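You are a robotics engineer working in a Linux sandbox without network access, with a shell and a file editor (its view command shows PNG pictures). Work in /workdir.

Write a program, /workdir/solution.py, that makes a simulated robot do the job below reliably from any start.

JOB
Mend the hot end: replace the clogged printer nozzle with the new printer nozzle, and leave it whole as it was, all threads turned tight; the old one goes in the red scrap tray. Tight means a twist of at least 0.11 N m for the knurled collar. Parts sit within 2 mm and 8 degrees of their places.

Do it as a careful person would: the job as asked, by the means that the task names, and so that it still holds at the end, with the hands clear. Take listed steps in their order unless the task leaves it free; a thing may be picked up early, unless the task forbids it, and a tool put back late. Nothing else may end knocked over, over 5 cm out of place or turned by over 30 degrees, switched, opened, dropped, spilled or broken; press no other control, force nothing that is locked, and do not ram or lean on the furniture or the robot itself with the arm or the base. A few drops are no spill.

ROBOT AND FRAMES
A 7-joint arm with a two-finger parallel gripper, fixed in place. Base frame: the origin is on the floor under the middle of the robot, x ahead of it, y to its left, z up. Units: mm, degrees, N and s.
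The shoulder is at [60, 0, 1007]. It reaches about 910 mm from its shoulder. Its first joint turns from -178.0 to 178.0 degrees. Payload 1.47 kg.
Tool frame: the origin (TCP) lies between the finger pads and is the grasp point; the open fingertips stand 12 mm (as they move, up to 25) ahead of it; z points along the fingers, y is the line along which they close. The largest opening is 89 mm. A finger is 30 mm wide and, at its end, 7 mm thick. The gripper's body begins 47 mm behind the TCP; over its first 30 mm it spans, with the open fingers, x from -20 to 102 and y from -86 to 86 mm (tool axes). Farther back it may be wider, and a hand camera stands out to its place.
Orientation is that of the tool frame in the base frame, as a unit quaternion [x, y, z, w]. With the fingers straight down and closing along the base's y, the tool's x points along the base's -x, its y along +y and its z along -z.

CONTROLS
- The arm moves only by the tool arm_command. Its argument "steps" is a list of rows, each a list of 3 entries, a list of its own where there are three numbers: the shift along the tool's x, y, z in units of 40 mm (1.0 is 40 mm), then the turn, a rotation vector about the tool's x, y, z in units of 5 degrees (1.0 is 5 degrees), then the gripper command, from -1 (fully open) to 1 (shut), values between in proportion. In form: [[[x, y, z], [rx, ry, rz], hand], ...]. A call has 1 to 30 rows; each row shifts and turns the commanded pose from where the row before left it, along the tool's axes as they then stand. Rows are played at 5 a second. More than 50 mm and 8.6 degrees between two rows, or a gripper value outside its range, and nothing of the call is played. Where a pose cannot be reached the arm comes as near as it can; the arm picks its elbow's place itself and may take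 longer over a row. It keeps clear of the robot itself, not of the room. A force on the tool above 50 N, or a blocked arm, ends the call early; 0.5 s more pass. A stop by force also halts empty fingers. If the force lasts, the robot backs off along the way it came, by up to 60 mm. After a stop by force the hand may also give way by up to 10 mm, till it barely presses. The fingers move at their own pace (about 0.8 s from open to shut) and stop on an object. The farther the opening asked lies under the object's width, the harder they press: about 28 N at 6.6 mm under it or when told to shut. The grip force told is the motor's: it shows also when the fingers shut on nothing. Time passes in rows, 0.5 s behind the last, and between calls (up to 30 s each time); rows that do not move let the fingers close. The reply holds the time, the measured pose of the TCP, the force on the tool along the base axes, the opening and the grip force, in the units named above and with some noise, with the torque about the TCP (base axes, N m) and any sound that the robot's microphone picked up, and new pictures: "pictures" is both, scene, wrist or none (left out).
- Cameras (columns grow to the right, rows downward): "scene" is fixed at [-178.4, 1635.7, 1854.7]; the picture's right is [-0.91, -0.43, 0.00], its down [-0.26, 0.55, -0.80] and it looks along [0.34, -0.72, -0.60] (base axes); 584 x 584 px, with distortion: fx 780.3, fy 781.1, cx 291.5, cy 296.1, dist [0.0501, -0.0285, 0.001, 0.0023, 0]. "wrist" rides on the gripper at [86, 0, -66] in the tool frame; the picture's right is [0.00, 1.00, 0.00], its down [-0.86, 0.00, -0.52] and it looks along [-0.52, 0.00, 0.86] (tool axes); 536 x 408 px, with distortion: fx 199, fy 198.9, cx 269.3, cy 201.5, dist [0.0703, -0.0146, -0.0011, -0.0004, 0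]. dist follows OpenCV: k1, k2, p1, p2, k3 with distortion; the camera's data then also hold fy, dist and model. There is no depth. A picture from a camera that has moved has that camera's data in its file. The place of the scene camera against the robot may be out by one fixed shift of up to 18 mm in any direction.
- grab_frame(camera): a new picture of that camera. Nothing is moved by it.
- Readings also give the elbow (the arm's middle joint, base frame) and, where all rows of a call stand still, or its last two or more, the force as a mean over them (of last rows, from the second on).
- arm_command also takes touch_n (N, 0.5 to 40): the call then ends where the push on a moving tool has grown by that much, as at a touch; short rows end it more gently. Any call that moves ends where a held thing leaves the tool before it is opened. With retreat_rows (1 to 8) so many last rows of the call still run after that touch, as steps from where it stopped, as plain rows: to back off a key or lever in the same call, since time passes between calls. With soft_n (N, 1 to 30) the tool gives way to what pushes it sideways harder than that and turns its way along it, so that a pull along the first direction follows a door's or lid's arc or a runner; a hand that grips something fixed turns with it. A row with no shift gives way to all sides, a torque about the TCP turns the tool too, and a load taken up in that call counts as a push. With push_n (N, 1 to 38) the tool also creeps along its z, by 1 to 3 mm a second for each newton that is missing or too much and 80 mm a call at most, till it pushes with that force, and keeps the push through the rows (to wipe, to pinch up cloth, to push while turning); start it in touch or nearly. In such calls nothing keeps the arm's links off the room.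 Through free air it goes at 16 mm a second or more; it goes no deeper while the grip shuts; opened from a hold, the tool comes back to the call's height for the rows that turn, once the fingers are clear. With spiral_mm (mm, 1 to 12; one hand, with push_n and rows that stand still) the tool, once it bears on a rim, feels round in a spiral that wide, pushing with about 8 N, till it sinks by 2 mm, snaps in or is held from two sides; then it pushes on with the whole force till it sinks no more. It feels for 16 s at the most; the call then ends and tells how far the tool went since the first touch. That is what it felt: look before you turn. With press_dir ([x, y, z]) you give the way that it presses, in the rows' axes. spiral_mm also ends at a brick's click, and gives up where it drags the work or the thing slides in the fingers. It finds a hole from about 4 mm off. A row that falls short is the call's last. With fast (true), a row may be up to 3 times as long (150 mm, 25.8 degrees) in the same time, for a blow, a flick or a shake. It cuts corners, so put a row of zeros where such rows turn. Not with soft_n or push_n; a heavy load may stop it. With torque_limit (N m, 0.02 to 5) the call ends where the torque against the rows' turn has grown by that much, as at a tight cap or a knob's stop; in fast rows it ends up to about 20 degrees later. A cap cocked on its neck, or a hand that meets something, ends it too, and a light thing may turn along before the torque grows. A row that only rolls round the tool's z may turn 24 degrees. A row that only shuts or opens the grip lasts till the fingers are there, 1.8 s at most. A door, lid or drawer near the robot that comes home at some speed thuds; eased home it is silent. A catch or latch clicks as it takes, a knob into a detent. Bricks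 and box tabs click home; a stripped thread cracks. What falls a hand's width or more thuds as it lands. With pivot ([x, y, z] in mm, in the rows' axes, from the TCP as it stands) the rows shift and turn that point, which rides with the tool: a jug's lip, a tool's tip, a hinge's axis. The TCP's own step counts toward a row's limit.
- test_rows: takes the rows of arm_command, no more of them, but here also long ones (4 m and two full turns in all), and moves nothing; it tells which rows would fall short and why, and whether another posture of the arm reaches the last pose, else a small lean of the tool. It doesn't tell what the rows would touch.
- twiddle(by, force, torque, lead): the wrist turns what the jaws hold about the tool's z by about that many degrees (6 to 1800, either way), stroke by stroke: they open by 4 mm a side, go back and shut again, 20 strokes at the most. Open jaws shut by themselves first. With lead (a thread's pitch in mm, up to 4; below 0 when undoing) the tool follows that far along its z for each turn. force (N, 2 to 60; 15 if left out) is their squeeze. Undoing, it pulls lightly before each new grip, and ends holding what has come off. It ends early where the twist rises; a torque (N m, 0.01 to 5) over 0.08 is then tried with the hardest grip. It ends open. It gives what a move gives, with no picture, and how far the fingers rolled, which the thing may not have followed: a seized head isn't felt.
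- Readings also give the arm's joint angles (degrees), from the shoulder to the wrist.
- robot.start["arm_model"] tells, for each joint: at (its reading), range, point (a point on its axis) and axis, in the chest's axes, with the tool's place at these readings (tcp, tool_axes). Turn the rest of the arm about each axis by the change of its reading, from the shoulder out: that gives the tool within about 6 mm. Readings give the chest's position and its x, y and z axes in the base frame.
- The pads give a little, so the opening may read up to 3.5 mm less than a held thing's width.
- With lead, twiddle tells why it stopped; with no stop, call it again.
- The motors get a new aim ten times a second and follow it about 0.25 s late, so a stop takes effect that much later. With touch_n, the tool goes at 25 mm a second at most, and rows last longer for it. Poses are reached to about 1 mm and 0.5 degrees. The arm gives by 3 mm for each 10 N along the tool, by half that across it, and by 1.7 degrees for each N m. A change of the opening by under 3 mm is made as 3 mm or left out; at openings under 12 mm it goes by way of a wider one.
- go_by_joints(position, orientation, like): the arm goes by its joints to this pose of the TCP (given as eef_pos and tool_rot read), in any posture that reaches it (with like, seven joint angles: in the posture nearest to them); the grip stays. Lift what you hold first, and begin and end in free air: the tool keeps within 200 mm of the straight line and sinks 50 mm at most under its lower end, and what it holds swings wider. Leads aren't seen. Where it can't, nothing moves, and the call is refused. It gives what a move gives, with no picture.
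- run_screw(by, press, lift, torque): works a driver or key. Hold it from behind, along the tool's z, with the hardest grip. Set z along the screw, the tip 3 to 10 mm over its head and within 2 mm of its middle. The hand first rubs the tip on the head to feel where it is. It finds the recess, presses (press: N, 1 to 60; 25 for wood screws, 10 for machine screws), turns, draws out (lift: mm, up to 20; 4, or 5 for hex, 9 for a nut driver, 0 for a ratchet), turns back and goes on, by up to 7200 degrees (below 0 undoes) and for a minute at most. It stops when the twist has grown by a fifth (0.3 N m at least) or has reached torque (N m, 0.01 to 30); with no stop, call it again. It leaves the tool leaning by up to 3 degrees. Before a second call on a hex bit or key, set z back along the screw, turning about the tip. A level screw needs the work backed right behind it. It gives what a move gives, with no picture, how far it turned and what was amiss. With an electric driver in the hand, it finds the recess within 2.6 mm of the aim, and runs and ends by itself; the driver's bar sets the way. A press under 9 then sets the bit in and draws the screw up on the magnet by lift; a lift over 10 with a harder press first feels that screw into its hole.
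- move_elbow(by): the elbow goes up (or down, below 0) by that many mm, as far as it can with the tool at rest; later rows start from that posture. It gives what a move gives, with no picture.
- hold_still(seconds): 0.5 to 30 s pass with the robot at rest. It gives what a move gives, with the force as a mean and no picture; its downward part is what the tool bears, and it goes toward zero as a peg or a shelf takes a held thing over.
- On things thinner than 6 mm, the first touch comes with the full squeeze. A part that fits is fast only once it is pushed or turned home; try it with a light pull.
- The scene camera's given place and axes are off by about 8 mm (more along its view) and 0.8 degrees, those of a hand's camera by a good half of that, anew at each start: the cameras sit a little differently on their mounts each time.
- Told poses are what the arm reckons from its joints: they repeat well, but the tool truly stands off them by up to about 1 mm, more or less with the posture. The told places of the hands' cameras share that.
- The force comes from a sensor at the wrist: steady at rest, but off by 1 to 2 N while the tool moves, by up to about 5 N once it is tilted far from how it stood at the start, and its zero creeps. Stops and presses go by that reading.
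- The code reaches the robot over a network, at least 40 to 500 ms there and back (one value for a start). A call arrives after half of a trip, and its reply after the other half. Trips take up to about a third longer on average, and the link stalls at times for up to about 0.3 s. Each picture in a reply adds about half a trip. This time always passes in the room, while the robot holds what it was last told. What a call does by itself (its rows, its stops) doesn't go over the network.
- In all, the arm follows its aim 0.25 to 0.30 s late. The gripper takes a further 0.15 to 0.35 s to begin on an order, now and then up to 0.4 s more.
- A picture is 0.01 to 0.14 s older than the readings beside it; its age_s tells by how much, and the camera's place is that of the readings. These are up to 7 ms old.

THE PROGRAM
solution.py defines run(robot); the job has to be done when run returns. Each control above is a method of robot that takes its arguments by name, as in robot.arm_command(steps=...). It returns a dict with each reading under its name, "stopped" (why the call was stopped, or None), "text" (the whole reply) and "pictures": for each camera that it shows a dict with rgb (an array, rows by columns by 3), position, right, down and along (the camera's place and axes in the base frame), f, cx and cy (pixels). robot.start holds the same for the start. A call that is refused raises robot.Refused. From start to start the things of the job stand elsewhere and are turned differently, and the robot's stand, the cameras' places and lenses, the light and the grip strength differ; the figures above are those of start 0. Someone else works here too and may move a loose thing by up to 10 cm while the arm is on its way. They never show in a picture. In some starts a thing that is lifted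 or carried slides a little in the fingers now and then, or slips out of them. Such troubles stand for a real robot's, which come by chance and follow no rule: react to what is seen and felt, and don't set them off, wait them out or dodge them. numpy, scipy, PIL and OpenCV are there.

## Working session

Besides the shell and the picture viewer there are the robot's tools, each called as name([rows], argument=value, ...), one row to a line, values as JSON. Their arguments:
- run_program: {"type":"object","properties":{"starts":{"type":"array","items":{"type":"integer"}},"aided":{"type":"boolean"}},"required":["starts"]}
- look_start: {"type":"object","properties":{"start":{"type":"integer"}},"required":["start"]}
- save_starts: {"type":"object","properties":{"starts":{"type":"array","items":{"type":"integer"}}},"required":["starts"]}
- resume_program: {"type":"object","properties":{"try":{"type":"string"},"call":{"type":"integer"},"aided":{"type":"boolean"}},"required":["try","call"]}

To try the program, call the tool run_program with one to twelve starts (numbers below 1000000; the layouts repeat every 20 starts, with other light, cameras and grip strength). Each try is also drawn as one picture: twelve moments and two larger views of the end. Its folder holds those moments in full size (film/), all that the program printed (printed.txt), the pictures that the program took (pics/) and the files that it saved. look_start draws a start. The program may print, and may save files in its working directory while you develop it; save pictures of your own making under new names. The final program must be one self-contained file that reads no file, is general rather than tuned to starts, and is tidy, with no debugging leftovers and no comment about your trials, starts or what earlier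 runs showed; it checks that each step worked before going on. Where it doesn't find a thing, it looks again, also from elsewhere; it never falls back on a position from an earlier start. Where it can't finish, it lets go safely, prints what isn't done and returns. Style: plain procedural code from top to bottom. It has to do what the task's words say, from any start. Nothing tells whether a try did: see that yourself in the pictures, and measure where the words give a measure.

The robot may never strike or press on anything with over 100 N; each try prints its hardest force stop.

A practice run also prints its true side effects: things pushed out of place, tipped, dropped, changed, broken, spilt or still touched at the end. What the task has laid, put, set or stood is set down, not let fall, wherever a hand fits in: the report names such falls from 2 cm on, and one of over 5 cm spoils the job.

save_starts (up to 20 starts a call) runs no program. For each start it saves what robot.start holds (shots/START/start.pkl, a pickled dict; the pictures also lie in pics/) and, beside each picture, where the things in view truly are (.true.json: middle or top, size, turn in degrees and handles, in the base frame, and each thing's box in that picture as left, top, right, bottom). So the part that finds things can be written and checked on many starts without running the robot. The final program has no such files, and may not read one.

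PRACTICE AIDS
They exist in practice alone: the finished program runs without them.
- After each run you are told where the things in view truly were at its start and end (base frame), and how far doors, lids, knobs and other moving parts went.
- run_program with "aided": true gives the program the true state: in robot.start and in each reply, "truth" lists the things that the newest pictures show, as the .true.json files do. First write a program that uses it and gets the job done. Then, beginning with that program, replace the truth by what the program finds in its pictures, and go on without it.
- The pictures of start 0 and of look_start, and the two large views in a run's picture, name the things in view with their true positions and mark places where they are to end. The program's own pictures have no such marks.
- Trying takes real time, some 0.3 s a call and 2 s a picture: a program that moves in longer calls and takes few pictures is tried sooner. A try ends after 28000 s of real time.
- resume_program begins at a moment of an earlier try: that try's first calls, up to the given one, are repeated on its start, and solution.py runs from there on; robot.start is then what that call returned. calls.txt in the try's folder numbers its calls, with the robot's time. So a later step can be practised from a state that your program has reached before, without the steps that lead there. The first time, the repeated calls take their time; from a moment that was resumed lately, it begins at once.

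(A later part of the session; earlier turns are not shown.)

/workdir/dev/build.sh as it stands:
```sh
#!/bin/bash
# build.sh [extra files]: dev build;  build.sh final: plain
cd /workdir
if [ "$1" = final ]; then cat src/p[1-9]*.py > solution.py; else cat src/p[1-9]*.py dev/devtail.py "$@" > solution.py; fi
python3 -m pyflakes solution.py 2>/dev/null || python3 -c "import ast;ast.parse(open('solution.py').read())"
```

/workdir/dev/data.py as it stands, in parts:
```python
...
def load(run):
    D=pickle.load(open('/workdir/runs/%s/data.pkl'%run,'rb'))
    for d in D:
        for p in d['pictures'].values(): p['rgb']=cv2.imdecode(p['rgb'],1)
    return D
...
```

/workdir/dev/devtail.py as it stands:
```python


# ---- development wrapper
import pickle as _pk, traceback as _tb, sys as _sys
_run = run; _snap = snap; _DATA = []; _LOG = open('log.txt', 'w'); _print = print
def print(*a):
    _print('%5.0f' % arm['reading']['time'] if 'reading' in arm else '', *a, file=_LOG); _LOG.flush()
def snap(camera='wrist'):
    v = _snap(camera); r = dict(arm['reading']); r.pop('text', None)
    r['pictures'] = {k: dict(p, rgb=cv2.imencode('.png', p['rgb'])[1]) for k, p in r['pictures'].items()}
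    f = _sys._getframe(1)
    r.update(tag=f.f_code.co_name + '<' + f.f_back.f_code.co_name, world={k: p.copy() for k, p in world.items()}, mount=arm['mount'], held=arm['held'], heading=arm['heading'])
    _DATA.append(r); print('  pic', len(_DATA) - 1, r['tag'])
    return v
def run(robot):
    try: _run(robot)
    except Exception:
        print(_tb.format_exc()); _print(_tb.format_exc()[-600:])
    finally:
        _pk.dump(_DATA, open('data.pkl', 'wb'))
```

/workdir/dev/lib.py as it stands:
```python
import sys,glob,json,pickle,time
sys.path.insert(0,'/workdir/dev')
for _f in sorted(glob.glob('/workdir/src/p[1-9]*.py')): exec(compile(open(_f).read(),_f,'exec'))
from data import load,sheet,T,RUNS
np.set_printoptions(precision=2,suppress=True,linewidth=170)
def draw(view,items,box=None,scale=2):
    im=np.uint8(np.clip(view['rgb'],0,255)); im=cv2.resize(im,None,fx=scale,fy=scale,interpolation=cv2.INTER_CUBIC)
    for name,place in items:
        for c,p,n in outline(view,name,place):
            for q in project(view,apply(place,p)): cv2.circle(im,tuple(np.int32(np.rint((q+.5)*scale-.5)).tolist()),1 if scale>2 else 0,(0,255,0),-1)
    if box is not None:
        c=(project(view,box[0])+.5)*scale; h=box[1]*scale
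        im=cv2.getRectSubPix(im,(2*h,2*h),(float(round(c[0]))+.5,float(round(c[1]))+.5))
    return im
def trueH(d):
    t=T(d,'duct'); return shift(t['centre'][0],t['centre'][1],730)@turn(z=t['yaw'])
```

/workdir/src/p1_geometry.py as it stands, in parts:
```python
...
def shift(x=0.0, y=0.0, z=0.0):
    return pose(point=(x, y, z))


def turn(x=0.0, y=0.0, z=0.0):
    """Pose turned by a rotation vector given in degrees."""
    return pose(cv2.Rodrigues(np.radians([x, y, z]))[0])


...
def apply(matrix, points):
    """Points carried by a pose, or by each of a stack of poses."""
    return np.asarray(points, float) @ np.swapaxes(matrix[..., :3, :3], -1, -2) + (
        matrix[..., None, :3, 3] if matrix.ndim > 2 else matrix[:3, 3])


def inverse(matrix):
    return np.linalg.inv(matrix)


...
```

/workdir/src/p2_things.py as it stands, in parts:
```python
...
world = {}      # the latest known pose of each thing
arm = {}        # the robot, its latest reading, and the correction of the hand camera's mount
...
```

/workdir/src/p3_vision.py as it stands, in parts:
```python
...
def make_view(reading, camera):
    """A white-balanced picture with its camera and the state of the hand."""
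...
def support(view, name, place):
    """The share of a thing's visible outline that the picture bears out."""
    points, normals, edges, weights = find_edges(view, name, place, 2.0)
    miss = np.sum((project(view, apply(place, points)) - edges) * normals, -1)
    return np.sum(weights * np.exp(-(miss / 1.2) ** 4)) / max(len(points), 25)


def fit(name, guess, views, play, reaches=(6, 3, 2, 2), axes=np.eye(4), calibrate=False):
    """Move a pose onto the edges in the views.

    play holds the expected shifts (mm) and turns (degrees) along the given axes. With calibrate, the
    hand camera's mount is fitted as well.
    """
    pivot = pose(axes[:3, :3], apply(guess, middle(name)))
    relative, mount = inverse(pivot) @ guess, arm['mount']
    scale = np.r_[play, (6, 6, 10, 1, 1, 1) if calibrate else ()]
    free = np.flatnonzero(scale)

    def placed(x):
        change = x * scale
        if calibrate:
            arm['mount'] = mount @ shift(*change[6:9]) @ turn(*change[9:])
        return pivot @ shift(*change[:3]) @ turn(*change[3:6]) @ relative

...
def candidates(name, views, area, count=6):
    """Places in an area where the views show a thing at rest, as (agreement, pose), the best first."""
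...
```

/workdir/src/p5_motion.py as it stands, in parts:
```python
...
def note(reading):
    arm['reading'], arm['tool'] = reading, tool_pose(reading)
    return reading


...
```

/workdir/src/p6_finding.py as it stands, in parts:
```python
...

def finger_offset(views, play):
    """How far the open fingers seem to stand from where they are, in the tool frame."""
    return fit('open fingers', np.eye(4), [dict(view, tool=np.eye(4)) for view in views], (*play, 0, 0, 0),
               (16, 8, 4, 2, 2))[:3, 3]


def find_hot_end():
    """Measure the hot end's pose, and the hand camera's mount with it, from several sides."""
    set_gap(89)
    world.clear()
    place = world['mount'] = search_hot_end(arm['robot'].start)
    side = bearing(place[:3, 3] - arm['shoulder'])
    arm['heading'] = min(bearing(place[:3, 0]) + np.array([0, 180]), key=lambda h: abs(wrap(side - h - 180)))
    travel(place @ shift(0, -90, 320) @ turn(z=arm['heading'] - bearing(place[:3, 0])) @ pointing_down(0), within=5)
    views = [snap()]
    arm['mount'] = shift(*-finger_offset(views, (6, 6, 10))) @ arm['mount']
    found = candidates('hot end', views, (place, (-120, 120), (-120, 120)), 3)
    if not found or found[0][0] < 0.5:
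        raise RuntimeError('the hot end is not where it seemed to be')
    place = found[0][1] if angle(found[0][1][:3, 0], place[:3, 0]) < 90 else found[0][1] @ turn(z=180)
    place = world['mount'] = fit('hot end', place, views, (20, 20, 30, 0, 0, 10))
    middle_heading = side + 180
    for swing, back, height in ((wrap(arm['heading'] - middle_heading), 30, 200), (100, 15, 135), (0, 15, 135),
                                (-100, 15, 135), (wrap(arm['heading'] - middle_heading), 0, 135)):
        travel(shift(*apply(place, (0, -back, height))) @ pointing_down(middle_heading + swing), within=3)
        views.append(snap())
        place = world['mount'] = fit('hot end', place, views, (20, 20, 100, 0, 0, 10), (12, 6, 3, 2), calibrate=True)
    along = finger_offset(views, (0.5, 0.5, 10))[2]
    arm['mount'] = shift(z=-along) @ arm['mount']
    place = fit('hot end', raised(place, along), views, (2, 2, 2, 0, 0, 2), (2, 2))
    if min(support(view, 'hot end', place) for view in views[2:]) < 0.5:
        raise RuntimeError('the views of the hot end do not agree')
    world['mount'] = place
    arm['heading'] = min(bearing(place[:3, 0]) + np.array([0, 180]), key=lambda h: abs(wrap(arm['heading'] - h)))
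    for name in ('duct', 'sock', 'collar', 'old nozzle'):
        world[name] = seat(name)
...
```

View /workdir/dev/m.png

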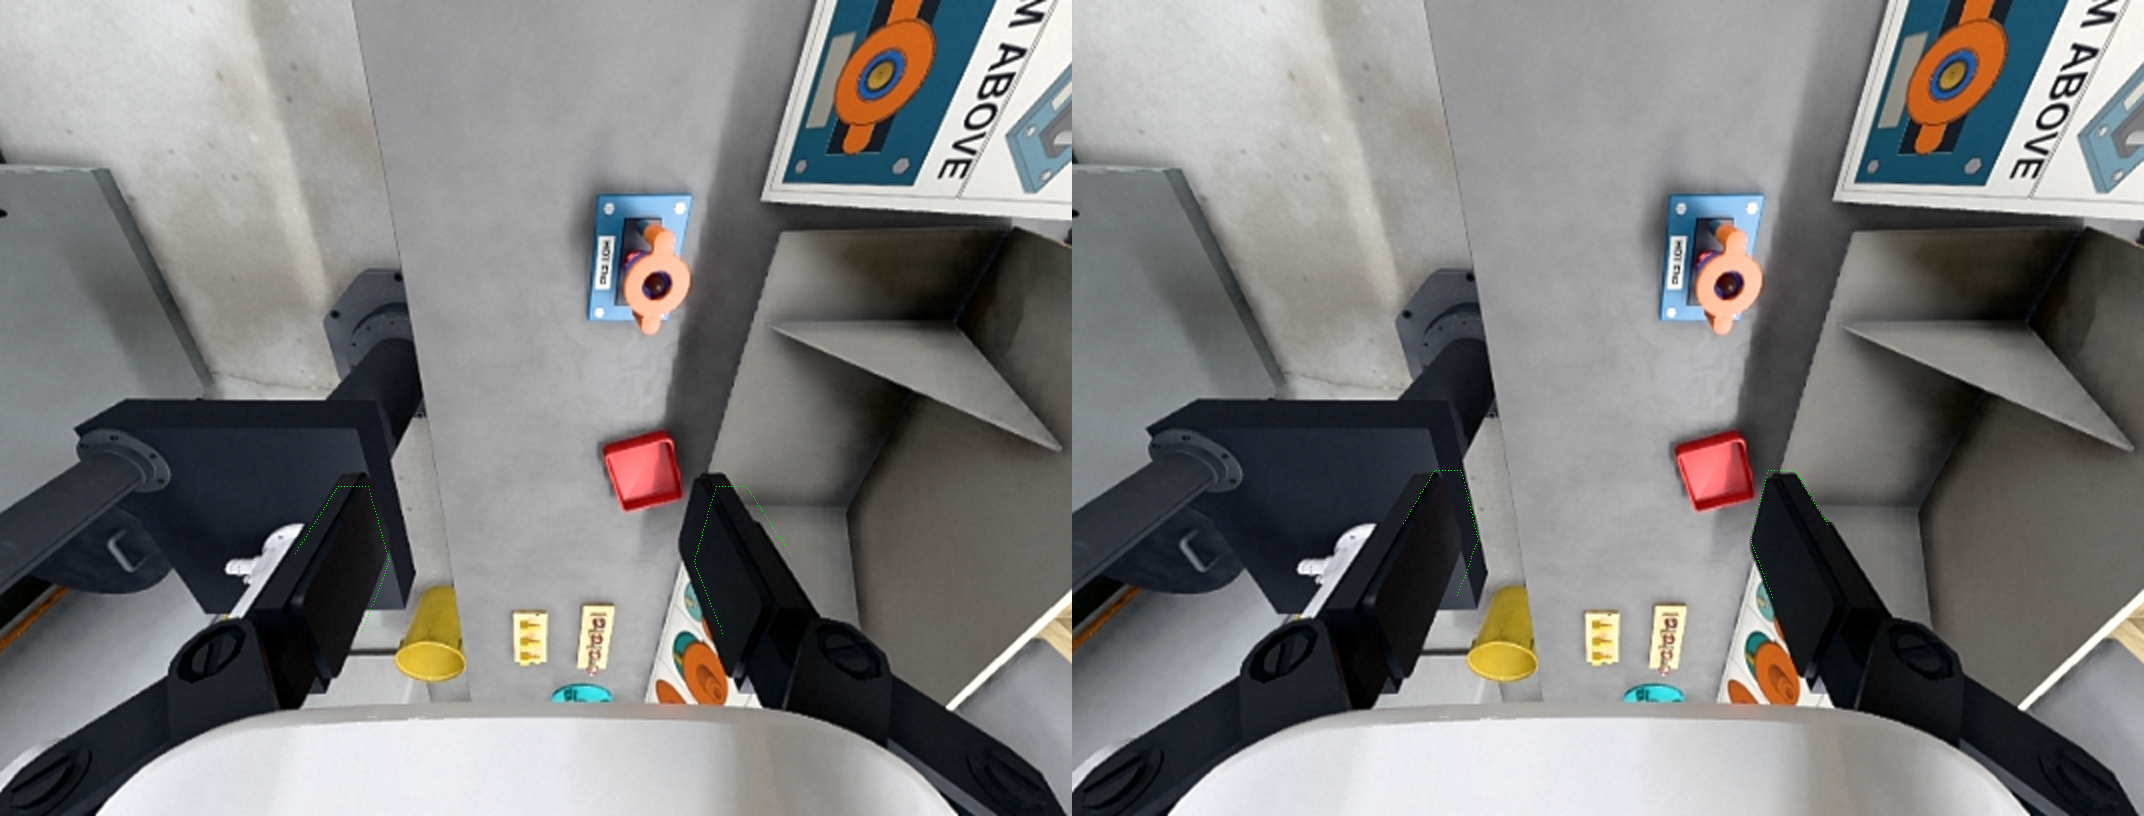

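```bash
cd /workdir; python3 - <<'E'
import re
p='src/p6_finding.py'; s=open(p).read()
old=s[s.index('def finger_offset'):s.index('def find_hot_end')]
new='''def finger_offset(views):
    """How far along the tool the open fingers seem to stand from where they are."""
    views = [dict(view, tool=np.eye(4)) for view in views]
    guess = max((shift(z=z) for z in range(-24, 25)),
                key=lambda place: sum(support(view, 'open fingers', place) for view in views))
    return fit('open fingers', guess, views, (0.5, 0.5, 3, 0, 0, 0), (4, 2, 2))[2, 3]


'''
s=s.replace(old,new)
s=s.replace("    arm['mount'] = shift(*-finger_offset(views, (6, 6, 10))) @ arm['mount']\n","")
s=s.replace("along = finger_offset(views, (0.5, 0.5, 10))[2]","along = finger_offset(views)")
open(p,'w').write(s)
p='src/p3_vision.py'; s=open(p).read()
s=s.replace("(6, 6, 10, 1, 1, 1) if calibrate","(6, 6, 0, 1, 1, 1) if calibrate")
s=s.replace("arm['mount'] = mount @ shift(*change[6:9]) @ turn(*change[9:])","arm['mount'] = shift(*change[6:9]) @ mount @ turn(*change[9:])")
s=s.replace("hand camera's mount is fitted as well.","hand camera's mount is fitted as well, except along the tool, which views from above don't show.")
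open(p,'w').write(s)
E
cd dev; cat > u2.py <<'E'
from lib import *
from data import *
D=load('011_start8')
views=[make_view(d,'wrist') for d in D[:6]]
arm['mount']=D[0]['mount']; place=D[0]['world']['mount']
found = candidates('hot end', views[:1], (place, (-120, 120), (-120, 120)), 3)
print(found[0][0])
place = fit('hot end', found[0][1], views[:1], (20, 20, 30, 0, 0, 10))
for k in range(2,7):
    place = fit('hot end', place, views[:k], (20, 20, 100, 0, 0, 10), (12, 6, 3, 2), calibrate=True)
    print(place[:3,3],arm['mount'][:3,3],[round(support(v,'hot end',place),2) for v in views[:k]])
t=time.time(); a=finger_offset(views); print(a,time.time()-t, place[2,3]+a)
print([round(sum(support(dict(view,tool=np.eye(4)), 'open fingers', shift(z=z)) for view in views),1) for z in range(-24,25)])
E
python3 u2.py
```

```text
0.9460912953250141
[456.66 399.66 724.88] [ 87.19  -1.02 -66.9 ] [np.float64(0.94), np.float64(0.95)]
[459.19 400.99 724.27] [ 88.51   1.71 -66.9 ] [np.float64(0.94), np.float64(0.95), np.float64(0.98)]
[459.75 400.82 723.8 ] [ 88.47   0.88 -66.9 ] [np.float64(0.94), np.float64(0.94), np.float64(0.98), np.float64(0.94)]
[459.67 400.62 723.74] [ 88.43   0.9  -66.9 ] [np.float64(0.94), np.float64(0.94), np.float64(0.97), np.float64(0.95), np.float64(0.96)]
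[459.68 400.53 723.65] [ 88.31   1.31 -66.9 ] [np.float64(0.94), np.float64(0.94), np.float64(0.97), np.float64(0.95), np.float64(0.96), np.float64(0.96)]
7.154759452207754 0.5084800720214844 730.8069549778669
[np.float64(0.5), np.float64(0.6), np.float64(0.6), np.float64(0.7), np.float64(0.8), np.float64(0.8), np.float64(0.9), np.float64(1.0), np.float64(1.0), np.float64(1.1), np.float64(1.2), np.float64(1.3), np.float64(1.3), np.float64(1.5), np.float64(1.6), np.float64(1.7), np.float64(1.8), np.float64(1.9), np.float64(1.9), np.float64(2.0), np.float64(2.1), np.float64(2.2), np.float64(2.3), np.float64(2.4), np.float64(2.5), np.float64(2.6), np.float64(2.7), np.float64(2.8), np.float64(3.0), np.float64(3.1), np.float64(4.3), np.float64(5.0), np.float64(4.4), np.float64(3.0), np.float64(2.8), np.float64(2.7), np.float64(2.5), np.float64(2.4), np.float64(2.2), np.float64(2.1), np.float64(1.9), np.float64(1.7), np.float64(1.6), np.float64(1.6), np.float64(1.4), np.float64(1.3), np.float64(1.0), np.float64(0.9), np.float64(0.6)]
```

```bash
cd /workdir; dev/build.sh; cat > dev/log.sh <<'E'
#!/bin/bash
# log.sh run : compact log
grep -v '  pic ' /workdir/runs/$1/log.txt | cut -c1-${2:-220}
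E
chmod +x dev/log.sh
```

```text
(no output)
```

run_program(starts=[8,3], aided=true)

```text
start 8: the program ran to its end; ended at 576 s after 237 calls; force stops 0; side effects: none; picture: runs/012_start8/film.png
truly, at the start (base frame, mm): new printer nozzle middle [530.0, 652.0, 756.0], turned 96.0 degrees; blue silicone sock middle [460.0, 400.0, 791.0], turned -90.0 degrees; orange cooling duct middle [460.0, 400.0, 798.0], turned -90.0 degrees; clogged printer nozzle middle [460.0, 400.0, 793.0], turned -90.0 degrees; red scrap tray top [502.0, 152.0, 734.0], turned -70.0 degrees; red scrap tray middle [502.0, 152.0, 741.0], turned -70.0 degrees; skate bearing middle [470.0, -152.0, 750.0], turned -146.0 degrees; yellow axle pin middle [361.0, -174.0, 745.0], turned -90.0 degrees
truly, at the end (base frame, mm): new printer nozzle middle [460.0, 400.0, 793.0], turned 158.0 degrees; blue silicone sock middle [460.0, 400.0, 791.0], turned -93.0 degrees; orange cooling duct middle [460.0, 400.0, 798.0], turned -90.0 degrees; clogged printer nozzle middle [502.0, 152.0, 760.0], turned -68.0 degrees; red scrap tray top [502.0, 152.0, 734.0], turned -70.0 degrees; hot end leaflet middle [646.0, 629.0, 850.0], turned -90.0 degrees; control unit leaflet middle [681.0, 215.0, 863.0], turned 90.0 degrees; red scrap tray middle [502.0, 152.0, 741.0], turned -70.0 degrees; nozzle stand middle [470.0, 660.0, 748.0], turned -90.0 degrees

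start 3: the program ran to its end; ended at 250 s after 89 calls; force stops 0; side effects: none; picture: runs/012_start3/film.png
truly, at the start (base frame, mm): new printer nozzle middle [506.0, 177.0, 756.0], turned 8.0 degrees; blue silicone sock middle [460.0, 300.0, 791.0], turned -90.0 degrees; orange cooling duct middle [460.0, 300.0, 798.0], turned -90.0 degrees; clogged printer nozzle middle [460.0, 300.0, 793.0], turned -90.0 degrees; red scrap tray top [351.0, 134.0, 734.0], turned -126.0 degrees; red scrap tray middle [351.0, 134.0, 741.0], turned -126.0 degrees; nozzle stand middle [470.0, 560.0, 748.0], turned -90.0 degrees
truly, at the end (base frame, mm): new printer nozzle middle [506.0, 177.0, 756.0], turned 8.0 degrees; blue silicone sock middle [341.0, 301.0, 744.0], turned -90.0 degrees; knurled collar middle [361.0, 400.0, 736.0], turned -102.0 degrees; orange cooling duct middle [461.0, 430.0, 748.0], turned -90.0 degrees; clogged printer nozzle middle [460.0, 300.0, 793.0], turned -90.0 degrees; red scrap tray top [351.0, 134.0, 734.0], turned -126.0 degrees; nozzle stand middle [470.0, 560.0, 748.0], turned -90.0 degrees; red scrap tray middle [351.0, 134.0, 741.0], turned -126.0 degrees; hot end leaflet middle [700.0, 528.0, 850.0], turned -92.0 degrees; control unit leaflet middle [681.0, 115.0, 863.0], turned 90.0 degrees
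, in take_off
    set_down(way['goal'], way['opening'])
    ~~~~~~~~^^^^^^^^^^^^^^^^^^^^^^^^^^^^^
  File "solution.py", line 985, in set_down
    move(raised(tool_for(goal), 8), within=1.5, touch_n=6)
    ~~~~^^^^^^^^^^^^^^^^^^^^^^^^^^^^^^^^^^^^^^^^^^^^^^^^^^
  File "solution.py", line 580, in move
    stopped = drive(line(arm['tool'], goal, step), **options)
  File "solution.py", line 573, in drive
    check_hold()
    ~~~~~~~~~~^^
  File "solution.py", line 543, in check_hold
    raise RuntimeError(f'the {name} slipped out of the fingers')
RuntimeError: the collar slipped out of the fingers
```

```bash
cd /workdir; dev/log.sh 012_start8; echo; dev/log.sh 012_start3 | head -30; tail -12 runs/012_start3/calls.txt | cut -c1-250
```

```text
   42 H [459.6 400.7 730.6] -89.94103273453788
   64 inspect new nozzle [0.86 0.88 0.88 0.   0.   0.   0.  ] [2, 2, 2, 100, 79, 81, 99]
   64 plan duct 0.8 180.0 180.0 [-0.   0.  42.9] 70
   90 in hand duct 0.88 [-0.6 -0.   0.4] [ 0.1 -0.5  0.1]
   93 set down duct -0.4
   96 plan sock 0.0 180.0 180.0 [-0.  -0.  36.3] 58
  118 in hand sock 0.98 [-0.4 -0.   0.3] [-0.  -0.6 -0.5]
  122 set down sock 0.1
  125 plan collar 0.5 180.0 180.0 [-0.  -0.  28.3] 50
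  201 twiddle [459.8, 400.4, 820.8] : -860.0 strokes: 6
  233 twiddle [459.6, 400.4, 827.3] : -360.0 strokes: 3 stopped: it has come off its thread and is still held
  244 in hand collar 0.98 [-0.5 -0.1  0.8] [-0.2 -1.3 -0.8]
  247 set down collar -1.2
  258 refit tray 0.97 [0.2 1.6 0. ]
  258 plan old nozzle 0.02 180.0 180.0 [-0.  -0.  60.4] 34
  285 set down old nozzle -0.1
  288 plan new nozzle 5.44 133.0 135.0 [ 0.   7.7 61.4] 34
  297 refit new nozzle 0.97 [-0.  0.  0.]
  306 refit new nozzle 0.94 [-0.1  0.4 -0. ]
  316 in hand new nozzle 0.41 [-0.5 -0.1  0.2] [-0.   0.2 -0.4]
  325 insert new nozzle 6.2 [ 0.1 -0.2 -0.1] [-0.  -0.1  5.4]
  329 seen new nozzle 0.89 [ 0.2 -0.1 -0.4]
  329 plan collar 0.5 180.0 180.0 [-0.  -0.  28.3] 50
  336 refit collar 0.95 [ 0.5  0.8 -0.1]
  342 refit collar 0.93 [ 0.3 -0.3 -0.1]
  357 in hand collar 0.93 [-0.4 -0.1  0.4] [-0.1 -0.4 -0.5]
  367 insert collar 2.2 [-0.1  0.   0.7] [-0.2 -0.5  2.8]
  371 seen collar 0.78 [-0.3 -0.   2.5]
  456 twiddle [459.4, 400.6, 816.4] : 1041.0 strokes: 8 stopped: the twist at the wrist rose to the torque asked for
  466 seen collar 0.84 [-0.1  0.  -0.4]
  466 plan sock 0.0 180.0 180.0 [-0.  -0.  36.3] 58
  472 refit sock 0.99 [ 1.   1.2 -0.1]
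  482 refit sock 0.98 [ 0.  -0.3 -0.1]
  494 in hand sock 0.6 [-0.6  0.8  0.6] [-0.  -0.4  0. ]
  503 insert sock 23.8 [-0.  -0.2  0.4] [ 0.5 -0.6 24.4]
  507 seen sock 0.89 [-0.4  0.  -0.1]
  507 plan duct 0.8 180.0 180.0 [-0.   0.  42.9] 70
  514 refit duct 0.97 [ 0.8  1.  -0.1]
  518 refit duct 0.99 [-0.1 -0.4 -0.2]
  533 in hand duct 0.89 [-0.4 -0.   0.1] [-0.2  0.2 -0. ]
  540 insert duct 7.9 [ 0.2 -0.7  0.4] [-0.5  0.   7.7]
  544 seen duct 0.97 [-0.  -0.1  1.1]
  552 press [-0.4 -0.3  2.1] [-0.2  0.6 61.4]
  553 press [-0.   0.4  5.2] [-0.3  0.4 61.4]
  555 press [-0.5  0.   6.9] [-0.3  0.4 61.3]
  556 press [-1.5 -1.2 10.2] [-0.2  0.5 61.3]
  557 press [-1.1 -0.2 11.3] [-0.2  0.4 61.3]
  558 press [-0.8 -1.3 14.2] [-0.3  0.5 61.3]
  560 press [-0.4 -0.3 15.2] [-0.5  0.4 61.2]
  561 press [-1.3 -1.4 18.4] [-0.5  0.5 61.2]
  562 press [-0.9 -0.5 19.4] [-0.6  0.4 61.2]
  564 press [-2.  -1.6 22.6] [-0.7  0.4 61.1]
  565 press [-2.6 -2.4 24.4] [-0.7  0.4 61.1]
  566 press [-2.  -2.5 26. ] [-1.   0.3 60.7]
  567 press [-1.8 -1.9 27.3] [-1.2  0.2 60.6]
  569 press [-2.3 -1.6 28.6] [-1.7  0.3 59.8]
  569 True
  574 seen duct 0.99 [-0.  -0.2 -0. ]

   37 H [460.7 299.5 730.7] -90.21196771902385
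   63 inspect new nozzle [0.93 0.93 0.91 0.92 0.25 0.25 0.2 ] [0, 0, 0, 0, 80, 98, 78]
   63 plan duct 0.8 180.0 180.0 [-0.   0.  42.9] 70
   90 in hand duct 0.94 [-0.9 -0.3  0.4] [-0.  -0.8  0.3]
   93 set down duct 0.3
   96 plan sock 0.0 180.0 180.0 [-0.  -0.  36.3] 58
  121 in hand sock 0.95 [-0.4 -0.2  0.1] [-0.  -0.5  0. ]
  124 set down sock 0.3
  127 plan collar 0.5 180.0 180.0 [-0.  -0.  28.3] 50
  206 twiddle [460.0, 299.3, 819.9] : -860.0 strokes: 6
  238 twiddle [460.0, 299.6, 826.2] : -360.0 strokes: 3 stopped: it has come off its thread and is still held
  249 in hand collar 0.97 [-0.7 -0.2  0.2] [ 0.1 -0.8 -0.7]
  250 Traceback (most recent call last):
  File "solution.py", line 1153, in run
    try: _run(robot)
         ~~~~^^^^^^^
  File "solution.py", line 1133, in run
    take_off(name)
    ~~~~~~~~^^^^^^
  File "solution.py", line 1050, in take_off
    set_down(way['goal'], way['opening'])
    ~~~~~~~~^^^^^^^^^^^^^^^^^^^^^^^^^^^^^
  File "solution.py", line 985, in set_down
    move(raised(tool_for(goal), 8), within=1.5, touch_n=6)
    ~~~~^^^^^^^^^^^^^^^^^^^^^^^^^^^^^^^^^^^^^^^^^^^^^^^^^^
  File "solution.py", line 580, in move
    stopped = drive(line(arm['tool'], goal, step), **options)
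  File "solution.py", line 573, in drive
    check_hold()
    ~~~~~~~~~~^^
78 136.0 s arm_command
79 137.2 s arm_command
80 138.4 s arm_command
81 139.6 s arm_command
82 206.2 s twiddle
83 238.4 s twiddle
84 240.7 s arm_command
85 240.7 s test_rows
86 247.3 s arm_command
87 248.1 s arm_command
88 248.8 s arm_command
89 250.2 s arm_command
```

View /workdir/runs/012_start8/film.png

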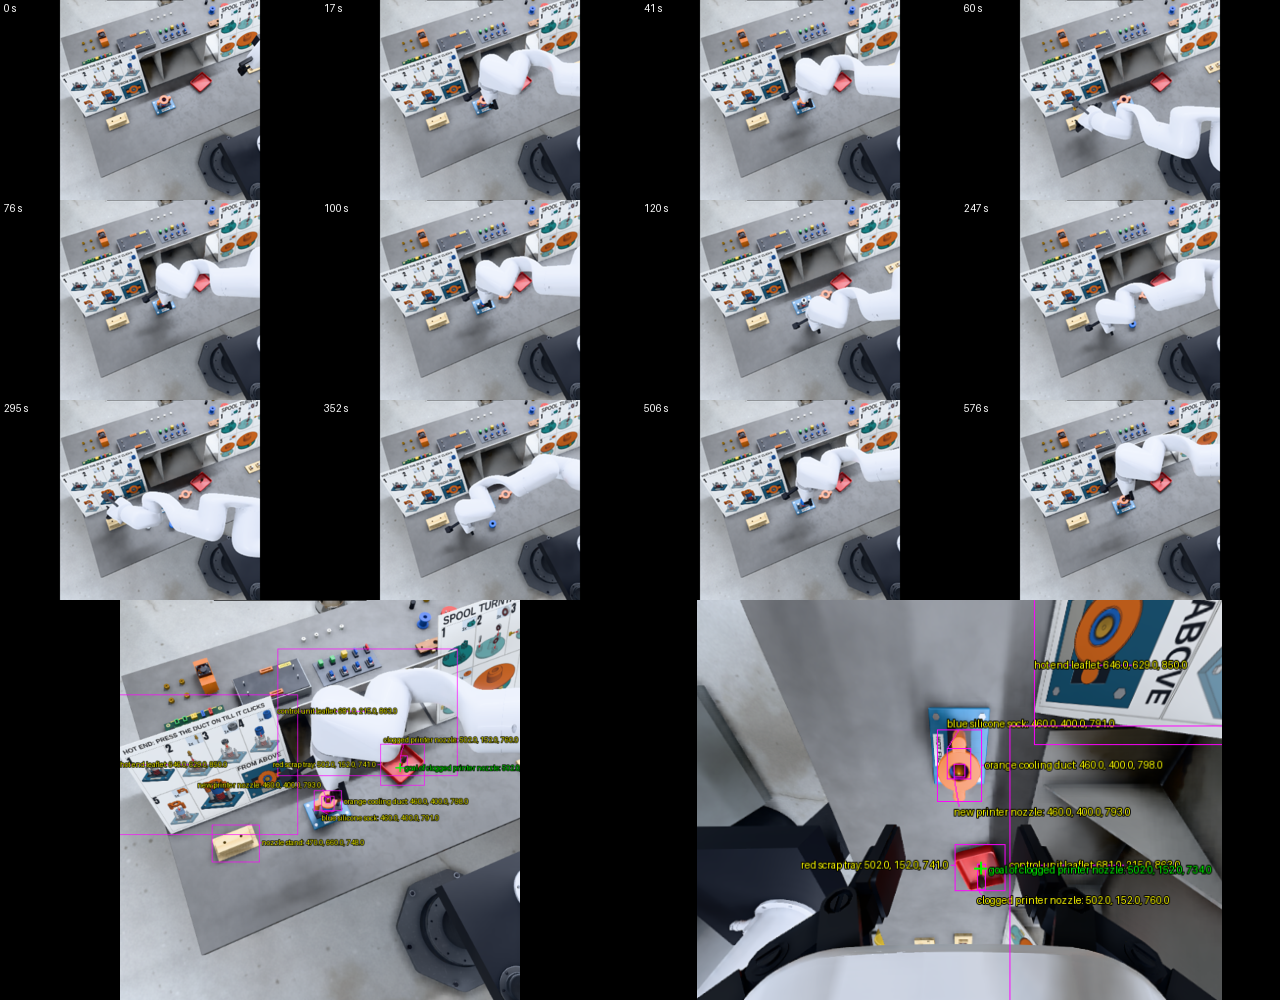

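```bash
cd /workdir; cat > dev/devtail.py <<'E'


# ---- development wrapper
import pickle as _pk, traceback as _tb, sys as _sys, re as _re, base64 as _b64
_run = run; _snap = snap; _DATA = []; _LOG = open('log.txt', 'w'); _print = print; _STATES = {}; _N = [0]
def print(*a):
    _print('%5.0f' % arm['reading']['time'] if 'reading' in arm else '', *a, file=_LOG); _LOG.flush()
def _state():
    return _pk.dumps(({k: p.copy() for k, p in world.items()}, {k: v for k, v in arm.items() if k not in ('robot', 'views', 'reading')}))
def _restore(robot, blob):
    w, a = _pk.loads(_b64.b64decode(blob)); world.update(w); arm.update(a); arm.update(robot=robot, views=[]); note(robot.start)
class _Proxy:
    def __init__(s, r): s.r = r; s.start = r.start; s.Refused = r.Refused
    def __getattr__(s, n):
        def call(**k):
            _STATES[_N[0]] = _state()
            r = getattr(s.r, n)(**k); _N[0] += 1
            if n != 'test_rows':
                f = _sys._getframe(1); tags = []
                while f and len(tags) < 4: tags.append(f.f_code.co_name); f = f.f_back
                loc = apply(inverse(world['mount']), r['eef_pos']) if 'mount' in world else np.array(r['eef_pos'])
                extra = ' '.join(l for l in r['text'].split('\n') if not _re.match('time|eef_pos|tool_rot|ft_force|mean force|wrist_torque|finger_gap|grasp_force|joint|elbow|chest|pictures|truth', l))
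                print('  call', _N[0], '<'.join(tags), len(k.get('steps', [])), {a: b for a, b in k.items() if a not in ('steps', 'pictures')} or '', np.round(loc, 1), 'F', r.get('mean force') or r['ft_force'], 'gap', r['finger_gap'], r['grasp_force'], extra[:300])
            return r
        return call
def snap(camera='wrist'):
    v = _snap(camera); r = dict(arm['reading']); r.pop('text', None)
    r['pictures'] = {k: dict(p, rgb=cv2.imencode('.png', p['rgb'])[1]) for k, p in r['pictures'].items()}
    f = _sys._getframe(1)
    r.update(tag=f.f_code.co_name + '<' + f.f_back.f_code.co_name, world={k: p.copy() for k, p in world.items()}, mount=arm['mount'], held=arm['held'], heading=arm['heading'])
    _DATA.append(r); print('  pic', len(_DATA) - 1, r['tag'])
    return v
def run(robot):
    try: _run(_Proxy(robot))
    except Exception:
        print(_tb.format_exc()); _print(_tb.format_exc()[-300:])
    finally:
        _pk.dump(_DATA, open('data.pkl', 'wb')); _pk.dump(_STATES, open('states.pkl', 'wb'))
E
cat > dev/log.sh <<'E'
#!/bin/bash
# log.sh run : compact log
grep -v '  pic \|  call ' /workdir/runs/$1/log.txt | cut -c1-${2:-220}
E
cat > dev/exp.sh <<'E'
#!/bin/bash
# exp.sh run call file : dev build that resumes with the state after that call and runs file's experiment()
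cd /workdir
python3 - "$@" > /tmp/exp_tail.py <<'P'
import sys,pickle,base64
s=pickle.load(open('/workdir/runs/%s/states.pkl'%sys.argv[1],'rb'))[int(sys.argv[2])]
print(open(sys.argv[3]).read())
print('def _run(robot):\n    _restore(robot, %r)\n    _N[0] = %s\n    experiment()'%(base64.b64encode(s),sys.argv[2]))
P
dev/build.sh /tmp/exp_tail.py
E
chmod +x dev/*.sh; dev/build.sh
```

```text
(no output)
```

run_program(starts=[8], aided=true)

```text
start 8: the program ran to its end; ended at 595 s after 249 calls; force stops 0; side effects: none; picture: runs/013_start8/film.png
truly, at the start (base frame, mm): new printer nozzle middle [530.0, 652.0, 756.0], turned 96.0 degrees; blue silicone sock middle [460.0, 400.0, 791.0], turned -90.0 degrees; orange cooling duct middle [460.0, 400.0, 798.0], turned -90.0 degrees; clogged printer nozzle middle [460.0, 400.0, 793.0], turned -90.0 degrees; red scrap tray top [502.0, 152.0, 734.0], turned -70.0 degrees; red scrap tray middle [502.0, 152.0, 741.0], turned -70.0 degrees; skate bearing middle [470.0, -152.0, 750.0], turned -146.0 degrees; yellow axle pin middle [361.0, -174.0, 745.0], turned -90.0 degrees
truly, at the end (base frame, mm): new printer nozzle middle [460.0, 400.0, 793.0], turned 158.0 degrees; blue silicone sock middle [460.0, 400.0, 791.0], turned -89.0 degrees; orange cooling duct middle [460.0, 400.0, 798.0], turned -90.0 degrees; clogged printer nozzle middle [502.0, 152.0, 760.0], turned -69.0 degrees; red scrap tray top [502.0, 152.0, 734.0], turned -70.0 degrees; hot end leaflet middle [646.0, 629.0, 850.0], turned -90.0 degrees; control unit leaflet middle [681.0, 215.0, 863.0], turned 90.0 degrees; nozzle stand middle [470.0, 660.0, 748.0], turned -90.0 degrees; red scrap tray middle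 [502.0, 152.0, 741.0], turned -70.0 degrees
```

```bash
cd /workdir; grep -v '  pic ' runs/013_start8/log.txt | sed 's/joints allow a turn[^]]*\]//; s/<run//' | awk '$1>285' | cut -c1-210 | head -120
```

```text
  290   call 103 drive<move<set_down<scrap 3 {'touch_n': 6} [247.9  42.7  72.8] F [0.07, 0.16, -0.25] gap 11.6 28.1 
  291   call 104 drive<lower<set_down<scrap 11 {'touch_n': 2.5} [247.9  42.3  65.5] F [0.1, 0.1, 0.4] gap 11.6 27.9 stopped in row 6: the force on the tool changed by as much as was asked; the commanded pose no
  293 set down old nozzle 0.7
  293   call 105 set_gap<let_go<set_down<scrap 1  [247.9  42.3  65.5] F [0.21, 0.15, 0.09] gap 33.6 0.1 
  295   call 106 drive<move<let_go<set_down 6  [248.4  41.8  96.8] F [0.16, 0.08, -0.17] gap 33.6 0.1 
  296 plan new nozzle 5.44 134.0 135.0 [ 0.   7.7 61.4] 34
  296   call 108 drive<travel<reach_round<take 27  [-248.    64.1   91.2] F [0.31, 0.24, 0.06] gap 33.6 0.1 
  303   call 109 drive<move<travel<reach_round 3  [-247.1   62.1   94.3] F [0.08, 0.17, -0.07] gap 33.6 0.0 
  304   call 110 set_gap<reach_round<take<put_on 1  [-247.1   62.1   94.3] F [0.04, 0.22, -0.1] gap 33.6 0.1 
  305   call 111 snap<snap<reach_round<take 1  [-247.1   62.1   94.3] F [0.06, 0.25, -0.1] gap 33.6 0.0 
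  306 refit new nozzle 1.0 [-0.   0.1  0. ]
  306   call 112 drive<move<reach_round<take 3 {'touch_n': 6} [-248.1   62.1   94.2] F [-0.05, 0.33, -0.1] gap 33.6 0.2 
  307   call 113 drive<move<reach_round<take 9 {'touch_n': 6} [-246.9   62.2   60.3] F [0.06, 0.24, -0.02] gap 33.6 0.0 
  310   call 114 drive<move<reach_round<take 3 {'touch_n': 6} [-247.9   62.8   59.2] F [0.01, 0.17, -0.02] gap 33.6 0.1 
  311   call 115 drive<move<reach_round<take 3 {'touch_n': 6} [-248.1   61.7   60.2] F [0.21, 0.04, -0.05] gap 33.6 0.1 
  312   call 116 drive<move<reach_round<take 3 {'touch_n': 6} [-247.6   62.3   60.1] F [0.11, 0.35, -0.02] gap 33.6 0.0 
  314   call 117 snap<snap<reach_round<take 1  [-247.6   62.3   60.1] F [0.25, 0.24, -0.04] gap 33.6 0.0 
  315 refit new nozzle 0.96 [-0.2  0.3 -0. ]
  315   call 118 drive<move<reach_round<take 3 {'touch_n': 6} [-247.6   62.2   59.9] F [0.15, 0.18, -0.14] gap 33.6 0.0 
  316   call 119 drive<move<reach_round<take 3 {'touch_n': 6} [-248.1   61.3   59.9] F [0.21, 0.3, -0.11] gap 33.6 0.2 
  317   call 120 drive<move<reach_round<take 3 {'touch_n': 6} [-248.5   62.7   60.1] F [0.04, 0.23, -0.15] gap 33.6 0.2 
  319   call 121 drive<move<reach_round<take 3 {'touch_n': 6} [-247.7   62.4   59.8] F [0.04, 0.33, -0.15] gap 33.6 0.0 
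  320   call 122 drive<move<reach_round<take 3 {'touch_n': 6} [-248.    61.2   60. ] F [0.24, 0.35, -0.27] gap 33.6 0.1 
  321   call 123 drive<move<reach_round<take 3 {'touch_n': 6} [-247.9   62.    60. ] F [0.21, 0.25, -0.28] gap 33.6 0.1 
  322   call 124 set_gap<take<put_on 1  [-247.9   62.    59.9] F [0.17, 0.28, -0.29] gap 12.0 28.0 
  324   call 126 drive<travel<insert<put_on 21  [ 7.400e+00 -1.000e-01  1.331e+02] F [-0.19, 0.23, -0.51] gap 12.0 27.7 
  329   call 127 snap<snap<see_in_hand<insert 1  [ 7.400e+00 -1.000e-01  1.332e+02] F [-0.15, 0.38, -0.39] gap 12.0 27.6 
  330 in hand new nozzle 0.42 [-0.6  0.   0.3] [0.  0.2 0.1]
  330   call 128 drive<move<insert<put_on 3  [ 7.700e+00 -1.000e-01  1.341e+02] F [-0.15, 0.43, -0.23] gap 12.0 28.3 
  331   call 129 drive<lower<insert<put_on 22 {'touch_n': 4} [ 7.5 -0.1 96.9] F [0.3, 0.1, 0.5] gap 12.0 27.8 stopped in row 21: the force on the tool changed by as much as was asked; the commanded pose now lie
  336 insert new nozzle -1.2 [ 0.4 -0.3  0.7] [-0.1 -0.1 -1.2]
  336   call 130 set_gap<let_go<insert<put_on 1  [ 7.5 -0.2 96.8] F [0.15, 0.36, -0.01] gap 34.4 0.1 
  338   call 131 drive<move<let_go<insert 6  [  7.7  -0.6 130.3] F [0.09, 0.13, -0.17] gap 34.4 0.1 
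  340   call 132 snap<snap<seen_height<put_on 1  [  7.7  -0.6 130.2] F [0.05, 0.14, -0.26] gap 34.4 0.1 
  340 seen new nozzle 0.95 [ 0.1 -0.1 -3.6]
  340 plan collar 0.5 180.0 180.0 [-0.  -0.  28.3] 50
  340   call 134 drive<travel<reach_round<take 17  [-120.2  -79.3   50.2] F [0.4, 0.31, -0.34] gap 34.4 0.1 
  345   call 135 set_gap<reach_round<take<put_on 1  [-120.2  -79.4   50.3] F [0.31, 0.13, -0.2] gap 50.4 0.0 
  346   call 136 snap<snap<reach_round<take 1  [-120.2  -79.4   50.3] F [0.31, 0.12, -0.21] gap 50.4 0.2 
  347 refit collar 0.95 [ 0.9  0.7 -0.1]
  347   call 137 drive<move<reach_round<take 3 {'touch_n': 6} [-121.2  -79.1   50.5] F [0.45, 0.32, -0.26] gap 50.4 0.1 
  349   call 138 drive<move<reach_round<take 3 {'touch_n': 6} [-120.2  -79.5   50.5] F [0.21, 0.29, -0.25] gap 50.4 0.1 
  350   call 139 drive<move<reach_round<take 3 {'touch_n': 6} [-120.9  -78.1   50.5] F [0.3, 0.15, -0.26] gap 50.4 0.2 
  351   call 140 drive<move<reach_round<take 3 {'touch_n': 6} [-120.5  -79.9   50.7] F [0.24, 0.26, -0.12] gap 50.4 0.1 
  352   call 141 drive<move<reach_round<take 7 {'touch_n': 6} [-120.6  -78.7   27.4] F [0.31, 0.31, -0.13] gap 50.4 0.2 
  355   call 142 drive<move<reach_round<take 3 {'touch_n': 6} [-120.7  -78.7   28.5] F [0.25, 0.2, -0.2] gap 50.4 0.1 
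  356   call 143 snap<snap<reach_round<take 1  [-120.7  -78.7   28.4] F [0.24, 0.18, -0.21] gap 50.4 0.0 
  357 refit collar 0.95 [ 0.  -0.4 -0.1]
  357   call 144 drive<move<reach_round<take 3 {'touch_n': 6} [-119.8  -78.8   28.5] F [0.23, 0.19, -0.12] gap 50.4 0.1 
  358   call 145 drive<move<reach_round<take 3 {'touch_n': 6} [-120.6  -79.5   28.1] F [0.23, 0.19, -0.17] gap 50.4 0.0 
  359   call 146 drive<move<reach_round<take 3 {'touch_n': 6} [-121.   -78.5   28.5] F [0.11, 0.16, -0.11] gap 50.4 0.0 
  361   call 147 drive<move<reach_round<take 3 {'touch_n': 6} [-119.9  -79.3   28.6] F [0.3, 0.16, 0.0] gap 50.4 0.1 
  362   call 148 drive<move<reach_round<take 3 {'touch_n': 6} [-119.9  -79.3   28.6] F [0.36, 0.17, 0.0] gap 50.4 0.1 
  363   call 149 drive<move<reach_round<take 3 {'touch_n': 6} [-120.6  -78.9   27.2] F [0.07, 0.09, -0.25] gap 50.4 0.0 
  365   call 150 drive<move<reach_round<take 3 {'touch_n': 6} [-120.7  -78.7   28.2] F [0.15, 0.05, -0.15] gap 50.4 0.1 
  366   call 151 set_gap<take<put_on 1  [-120.4  -78.7   28.3] F [0.17, 0.06, -0.26] gap 27.9 28.0 
  368   call 153 drive<travel<insert<put_on 19  [-9.000e-01  1.000e-01  1.238e+02] F [0.26, 0.36, -0.54] gap 27.9 28.1 
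  372   call 154 snap<snap<see_in_hand<insert 1  [ -0.8   0.2 123.9] F [0.24, 0.31, -0.43] gap 27.9 27.7 
  373 in hand collar 0.93 [-0.5 -0.1  0.4] [-0.1 -0.5 -0.3]
  373   call 155 drive<move<insert<put_on 3  [-8.000e-01  1.000e-01  1.238e+02] F [0.43, 0.3, -0.55] gap 27.9 27.7 
  375   call 156 drive<move<insert<put_on 3  [ 1.000e-01 -4.000e-01  1.242e+02] F [0.26, 0.07, -0.62] gap 27.9 27.6 
  376   call 157 drive<move<insert<put_on 3  [ -0.4   0.9 123.9] F [0.19, 0.24, -0.48] gap 27.9 28.4 
  377   call 158 drive<move<insert<put_on 3  [ -0.   -0.7 123.5] F [0.36, 0.18, -0.43] gap 27.9 27.8 
  379   call 159 drive<lower<insert<put_on 22 {'touch_n': 4} [-0.2  0.1 90.5] F [0.8, 0.0, 0.1] gap 27.9 28.2 stopped in row 19: the force on the tool changed by as much as was asked; the commanded pose now lie
  383 insert collar 3.0 [ 0.4 -0.2  0.5] [ 0.  -0.1  2.7]
  383   call 160 set_gap<let_go<insert<put_on 1  [-0.6 -0.8 90.5] F [0.65, 0.28, -0.27] gap 50.0 0.0 
  385   call 161 drive<move<let_go<insert 5  [ -0.3  -0.7 113. ] F [0.16, 0.16, -0.15] gap 50.0 0.1 
  386   call 162 snap<snap<seen_height<put_on 1  [ -0.3  -0.7 112.9] F [0.26, 0.22, -0.17] gap 50.0 0.1 
  387 seen collar 0.8 [-0.2 -0.1  3.3]
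  387   call 164 drive<travel<reach_round<put_on 8  [ -0.2   0.3 113.7] F [0.32, 0.16, -0.35] gap 50.0 0.0 
  390   call 165 set_gap<reach_round<put_on 1  [ -0.3   0.7 113.7] F [0.24, 0.18, -0.2] gap 42.0 0.0 
  392   call 166 drive<move<reach_round<put_on 3 {'touch_n': 6} [ -0.8  -0.4 113.9] F [0.27, 0.14, -0.21] gap 42.0 0.1 
  393   call 167 drive<move<reach_round<put_on 3 {'touch_n': 6} [7.000e-01 1.000e-01 1.124e+02] F [0.18, 0.05, -0.17] gap 42.0 0.1 
  394   call 168 drive<move<reach_round<put_on 3 {'touch_n': 6} [ -0.2   0.4 114.7] F [0.33, 0.06, -0.17] gap 42.0 0.0 
  395   call 169 drive<move<reach_round<put_on 3 {'touch_n': 6} [  0.4  -0.3 113.8] F [0.36, 0.23, -0.32] gap 42.0 0.0 
  397   call 170 drive<move<reach_round<put_on 7 {'touch_n': 6} [-0.5  0.3 90.2] F [0.3, 0.16, -0.25] gap 42.0 0.1 
  399   call 171 drive<move<reach_round<put_on 3 {'touch_n': 6} [ 0.5 -0.2 91.3] F [0.26, 0.13, -0.16] gap 42.0 0.1 
  400   call 172 twist<put_on<run 0 {'by': 1440, 'lead': np.float64(1.0), 'force': 20, 'torque': 0.18} [-0.3 -0.2 87.4] F [0.22, 0.12, 0.09] gap 42.0 0.1 fingers rolled: 1041.0 strokes: 8 stopped: the twist at 
  472 twiddle [459.5, 400.8, 818.0] : 1041.0 strokes: 8 stopped: the twist at the wrist rose to the torque asked for
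  472   call 173 drive<move<put_on 4  [-3.000e-01 -1.000e-01  1.175e+02] F [0.38, 0.07, -0.15] gap 42.0 0.0 
  473   call 175 drive<travel<put_on 30  [ -0.7  -0.4 133.9] F [0.2, 0.1, 0.1] gap 42.0 0.1 
  480   call 176 drive<travel<put_on 3  [ -0.4  -0.2 117.5] F [0.32, 0.25, -0.3] gap 42.0 0.0 
  481   call 177 snap<snap<seen_height<put_on 1  [ -0.4  -0.2 117.6] F [0.28, 0.19, 0.03] gap 42.0 0.0 
  482 seen collar 0.84 [-0.2  0.1 -0.4]
  482 plan sock 0.0 180.0 180.0 [-0.  -0.  36.3] 58
  482   call 179 drive<travel<reach_round<take 16  [   0.4 -120.3   65. ] F [0.38, 0.31, -0.41] gap 42.0 0.1 
  486   call 180 set_gap<reach_round<take<put_on 1  [   0.7 -120.2   64. ] F [0.4, 0.12, -0.18] gap 58.0 0.0 
  488   call 181 snap<snap<reach_round<take 1  [   0.7 -120.2   64. ] F [0.44, 0.1, -0.2] gap 58.0 0.2 
  489 refit sock 0.99 [ 0.5  0.6 -0.1]
  489   call 182 drive<move<reach_round<take 3 {'touch_n': 6} [  -1.1 -120.    64.4] F [0.34, 0.1, -0.1] gap 58.0 0.0 
  490   call 183 drive<move<reach_round<take 3 {'touch_n': 6} [  -0.8 -118.9   64.2] F [0.18, 0.12, -0.16] gap 58.0 0.0 
  491   call 184 drive<move<reach_round<take 3 {'touch_n': 6} [  -0.2 -120.3   64.3] F [0.29, 0.14, -0.28] gap 58.0 0.1 
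  493   call 185 drive<move<reach_round<take 3 {'touch_n': 6} [  -0.5 -119.    63.8] F [0.16, 0.15, -0.1] gap 58.0 0.1 
  494   call 186 drive<move<reach_round<take 8 {'touch_n': 6} [  -0.6 -119.6   36.2] F [0.25, 0.04, 0.05] gap 58.0 0.1 
  496   call 187 snap<snap<reach_round<take 1  [  -0.6 -119.6   36.3] F [0.3, 0.03, 0.18] gap 58.0 0.1 
  497 refit sock 0.98 [ 0.1 -0.1 -0.2]
  497   call 188 drive<move<reach_round<take 3 {'touch_n': 6} [  -0.6 -119.8   36. ] F [0.3, 0.05, -0.02] gap 58.0 0.1 
  498   call 189 drive<move<reach_round<take 3 {'touch_n': 6} [  -0.5 -119.7   36.1] F [0.38, -0.04, -0.01] gap 58.0 0.1 
  500   call 190 set_gap<take<put_on 1  [  -0.6 -119.7   36.3] F [0.27, -0.04, 0.26] gap 29.6 3.8 
  501   call 192 drive<travel<insert<put_on 18  [ -0.4  -0.3 131.2] F [0.24, -0.04, -0.29] gap 29.6 3.4 
  506   call 193 snap<snap<see_in_hand<insert 1  [ -0.5  -0.3 131.5] F [0.32, -0.09, -0.17] gap 29.6 3.8 
  506 in hand sock 0.6 [-0.9  0.6  1. ] [0.  0.2 0.3]
  506   call 194 drive<move<insert<put_on 3  [-1.200e+00  1.000e-01  1.324e+02] F [0.27, -0.26, -0.06] gap 29.6 4.2 
  508   call 195 drive<move<insert<put_on 3  [ -1.2  -1.  132.4] F [0.34, -0.12, -0.25] gap 29.6 3.8 
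  509   call 196 drive<lower<insert<put_on 29 {'touch_n': 8} [ -1.6  -1.3 107.4] F [0.0, -0.1, -0.2] gap 35.5 24.7 stopped in row 16: the force on the tool changed by as much as was asked; the commanded pose no
  513 insert sock 24.0 [-0.3  0.   0. ] [-0.6  0.5 23.8]
  513   call 197 set_gap<let_go<insert<put_on 1  [ -1.6  -1.3 107.7] F [0.26, -0.07, -0.07] gap 57.6 0.0 
  515   call 198 drive<move<let_go<insert 5  [ -0.5  -0.6 135. ] F [0.2, -0.07, -0.04] gap 57.6 0.0 
  516   call 199 snap<snap<seen_height<put_on 1  [ -0.5  -0.7 134.8] F [0.19, 0.06, -0.12] gap 57.6 0.2 
  517 seen sock 0.89 [ 0.3 -0.1  0.6]
  517 plan duct 0.8 180.0 180.0 [-0.   0.  42.9] 70
  517   call 201 drive<travel<reach_round<take 16  [129.7  -0.6  67.9] F [0.36, 0.1, -0.19] gap 57.6 0.2 
  522   call 202 set_gap<reach_round<take<put_on 1  [129.8  -0.6  68. ] F [0.24, 0.09, 0.02] gap 69.5 0.3 
  523   call 203 snap<snap<reach_round<take 1  [129.7  -0.6  68. ] F [0.23, 0.11, 0.02] gap 69.5 0.1 
  524 refit duct 0.98 [ 0.4  0.9 -0.2]
  524   call 204 drive<move<reach_round<take 3 {'touch_n': 6} [129.3   0.7  67.9] F [0.22, 0.02, -0.13] gap 69.5 0.1 
  525   call 205 drive<move<reach_round<take 8 {'touch_n': 6} [129.3  -0.2  42.5] F [0.27, 0.14, 0.12] gap 69.5 0.1 
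  527   call 206 drive<move<reach_round<take 3 {'touch_n': 6} [129.    0.2  42.9] F [0.26, 0.04, -0.01] gap 69.5 0.0 
  529   call 207 snap<snap<reach_round<take 1  [128.9   0.2  42.9] F [0.33, 0.1, 0.02] gap 69.5 0.0 
  530 refit duct 0.97 [ 0.1 -0.  -0.1]
```

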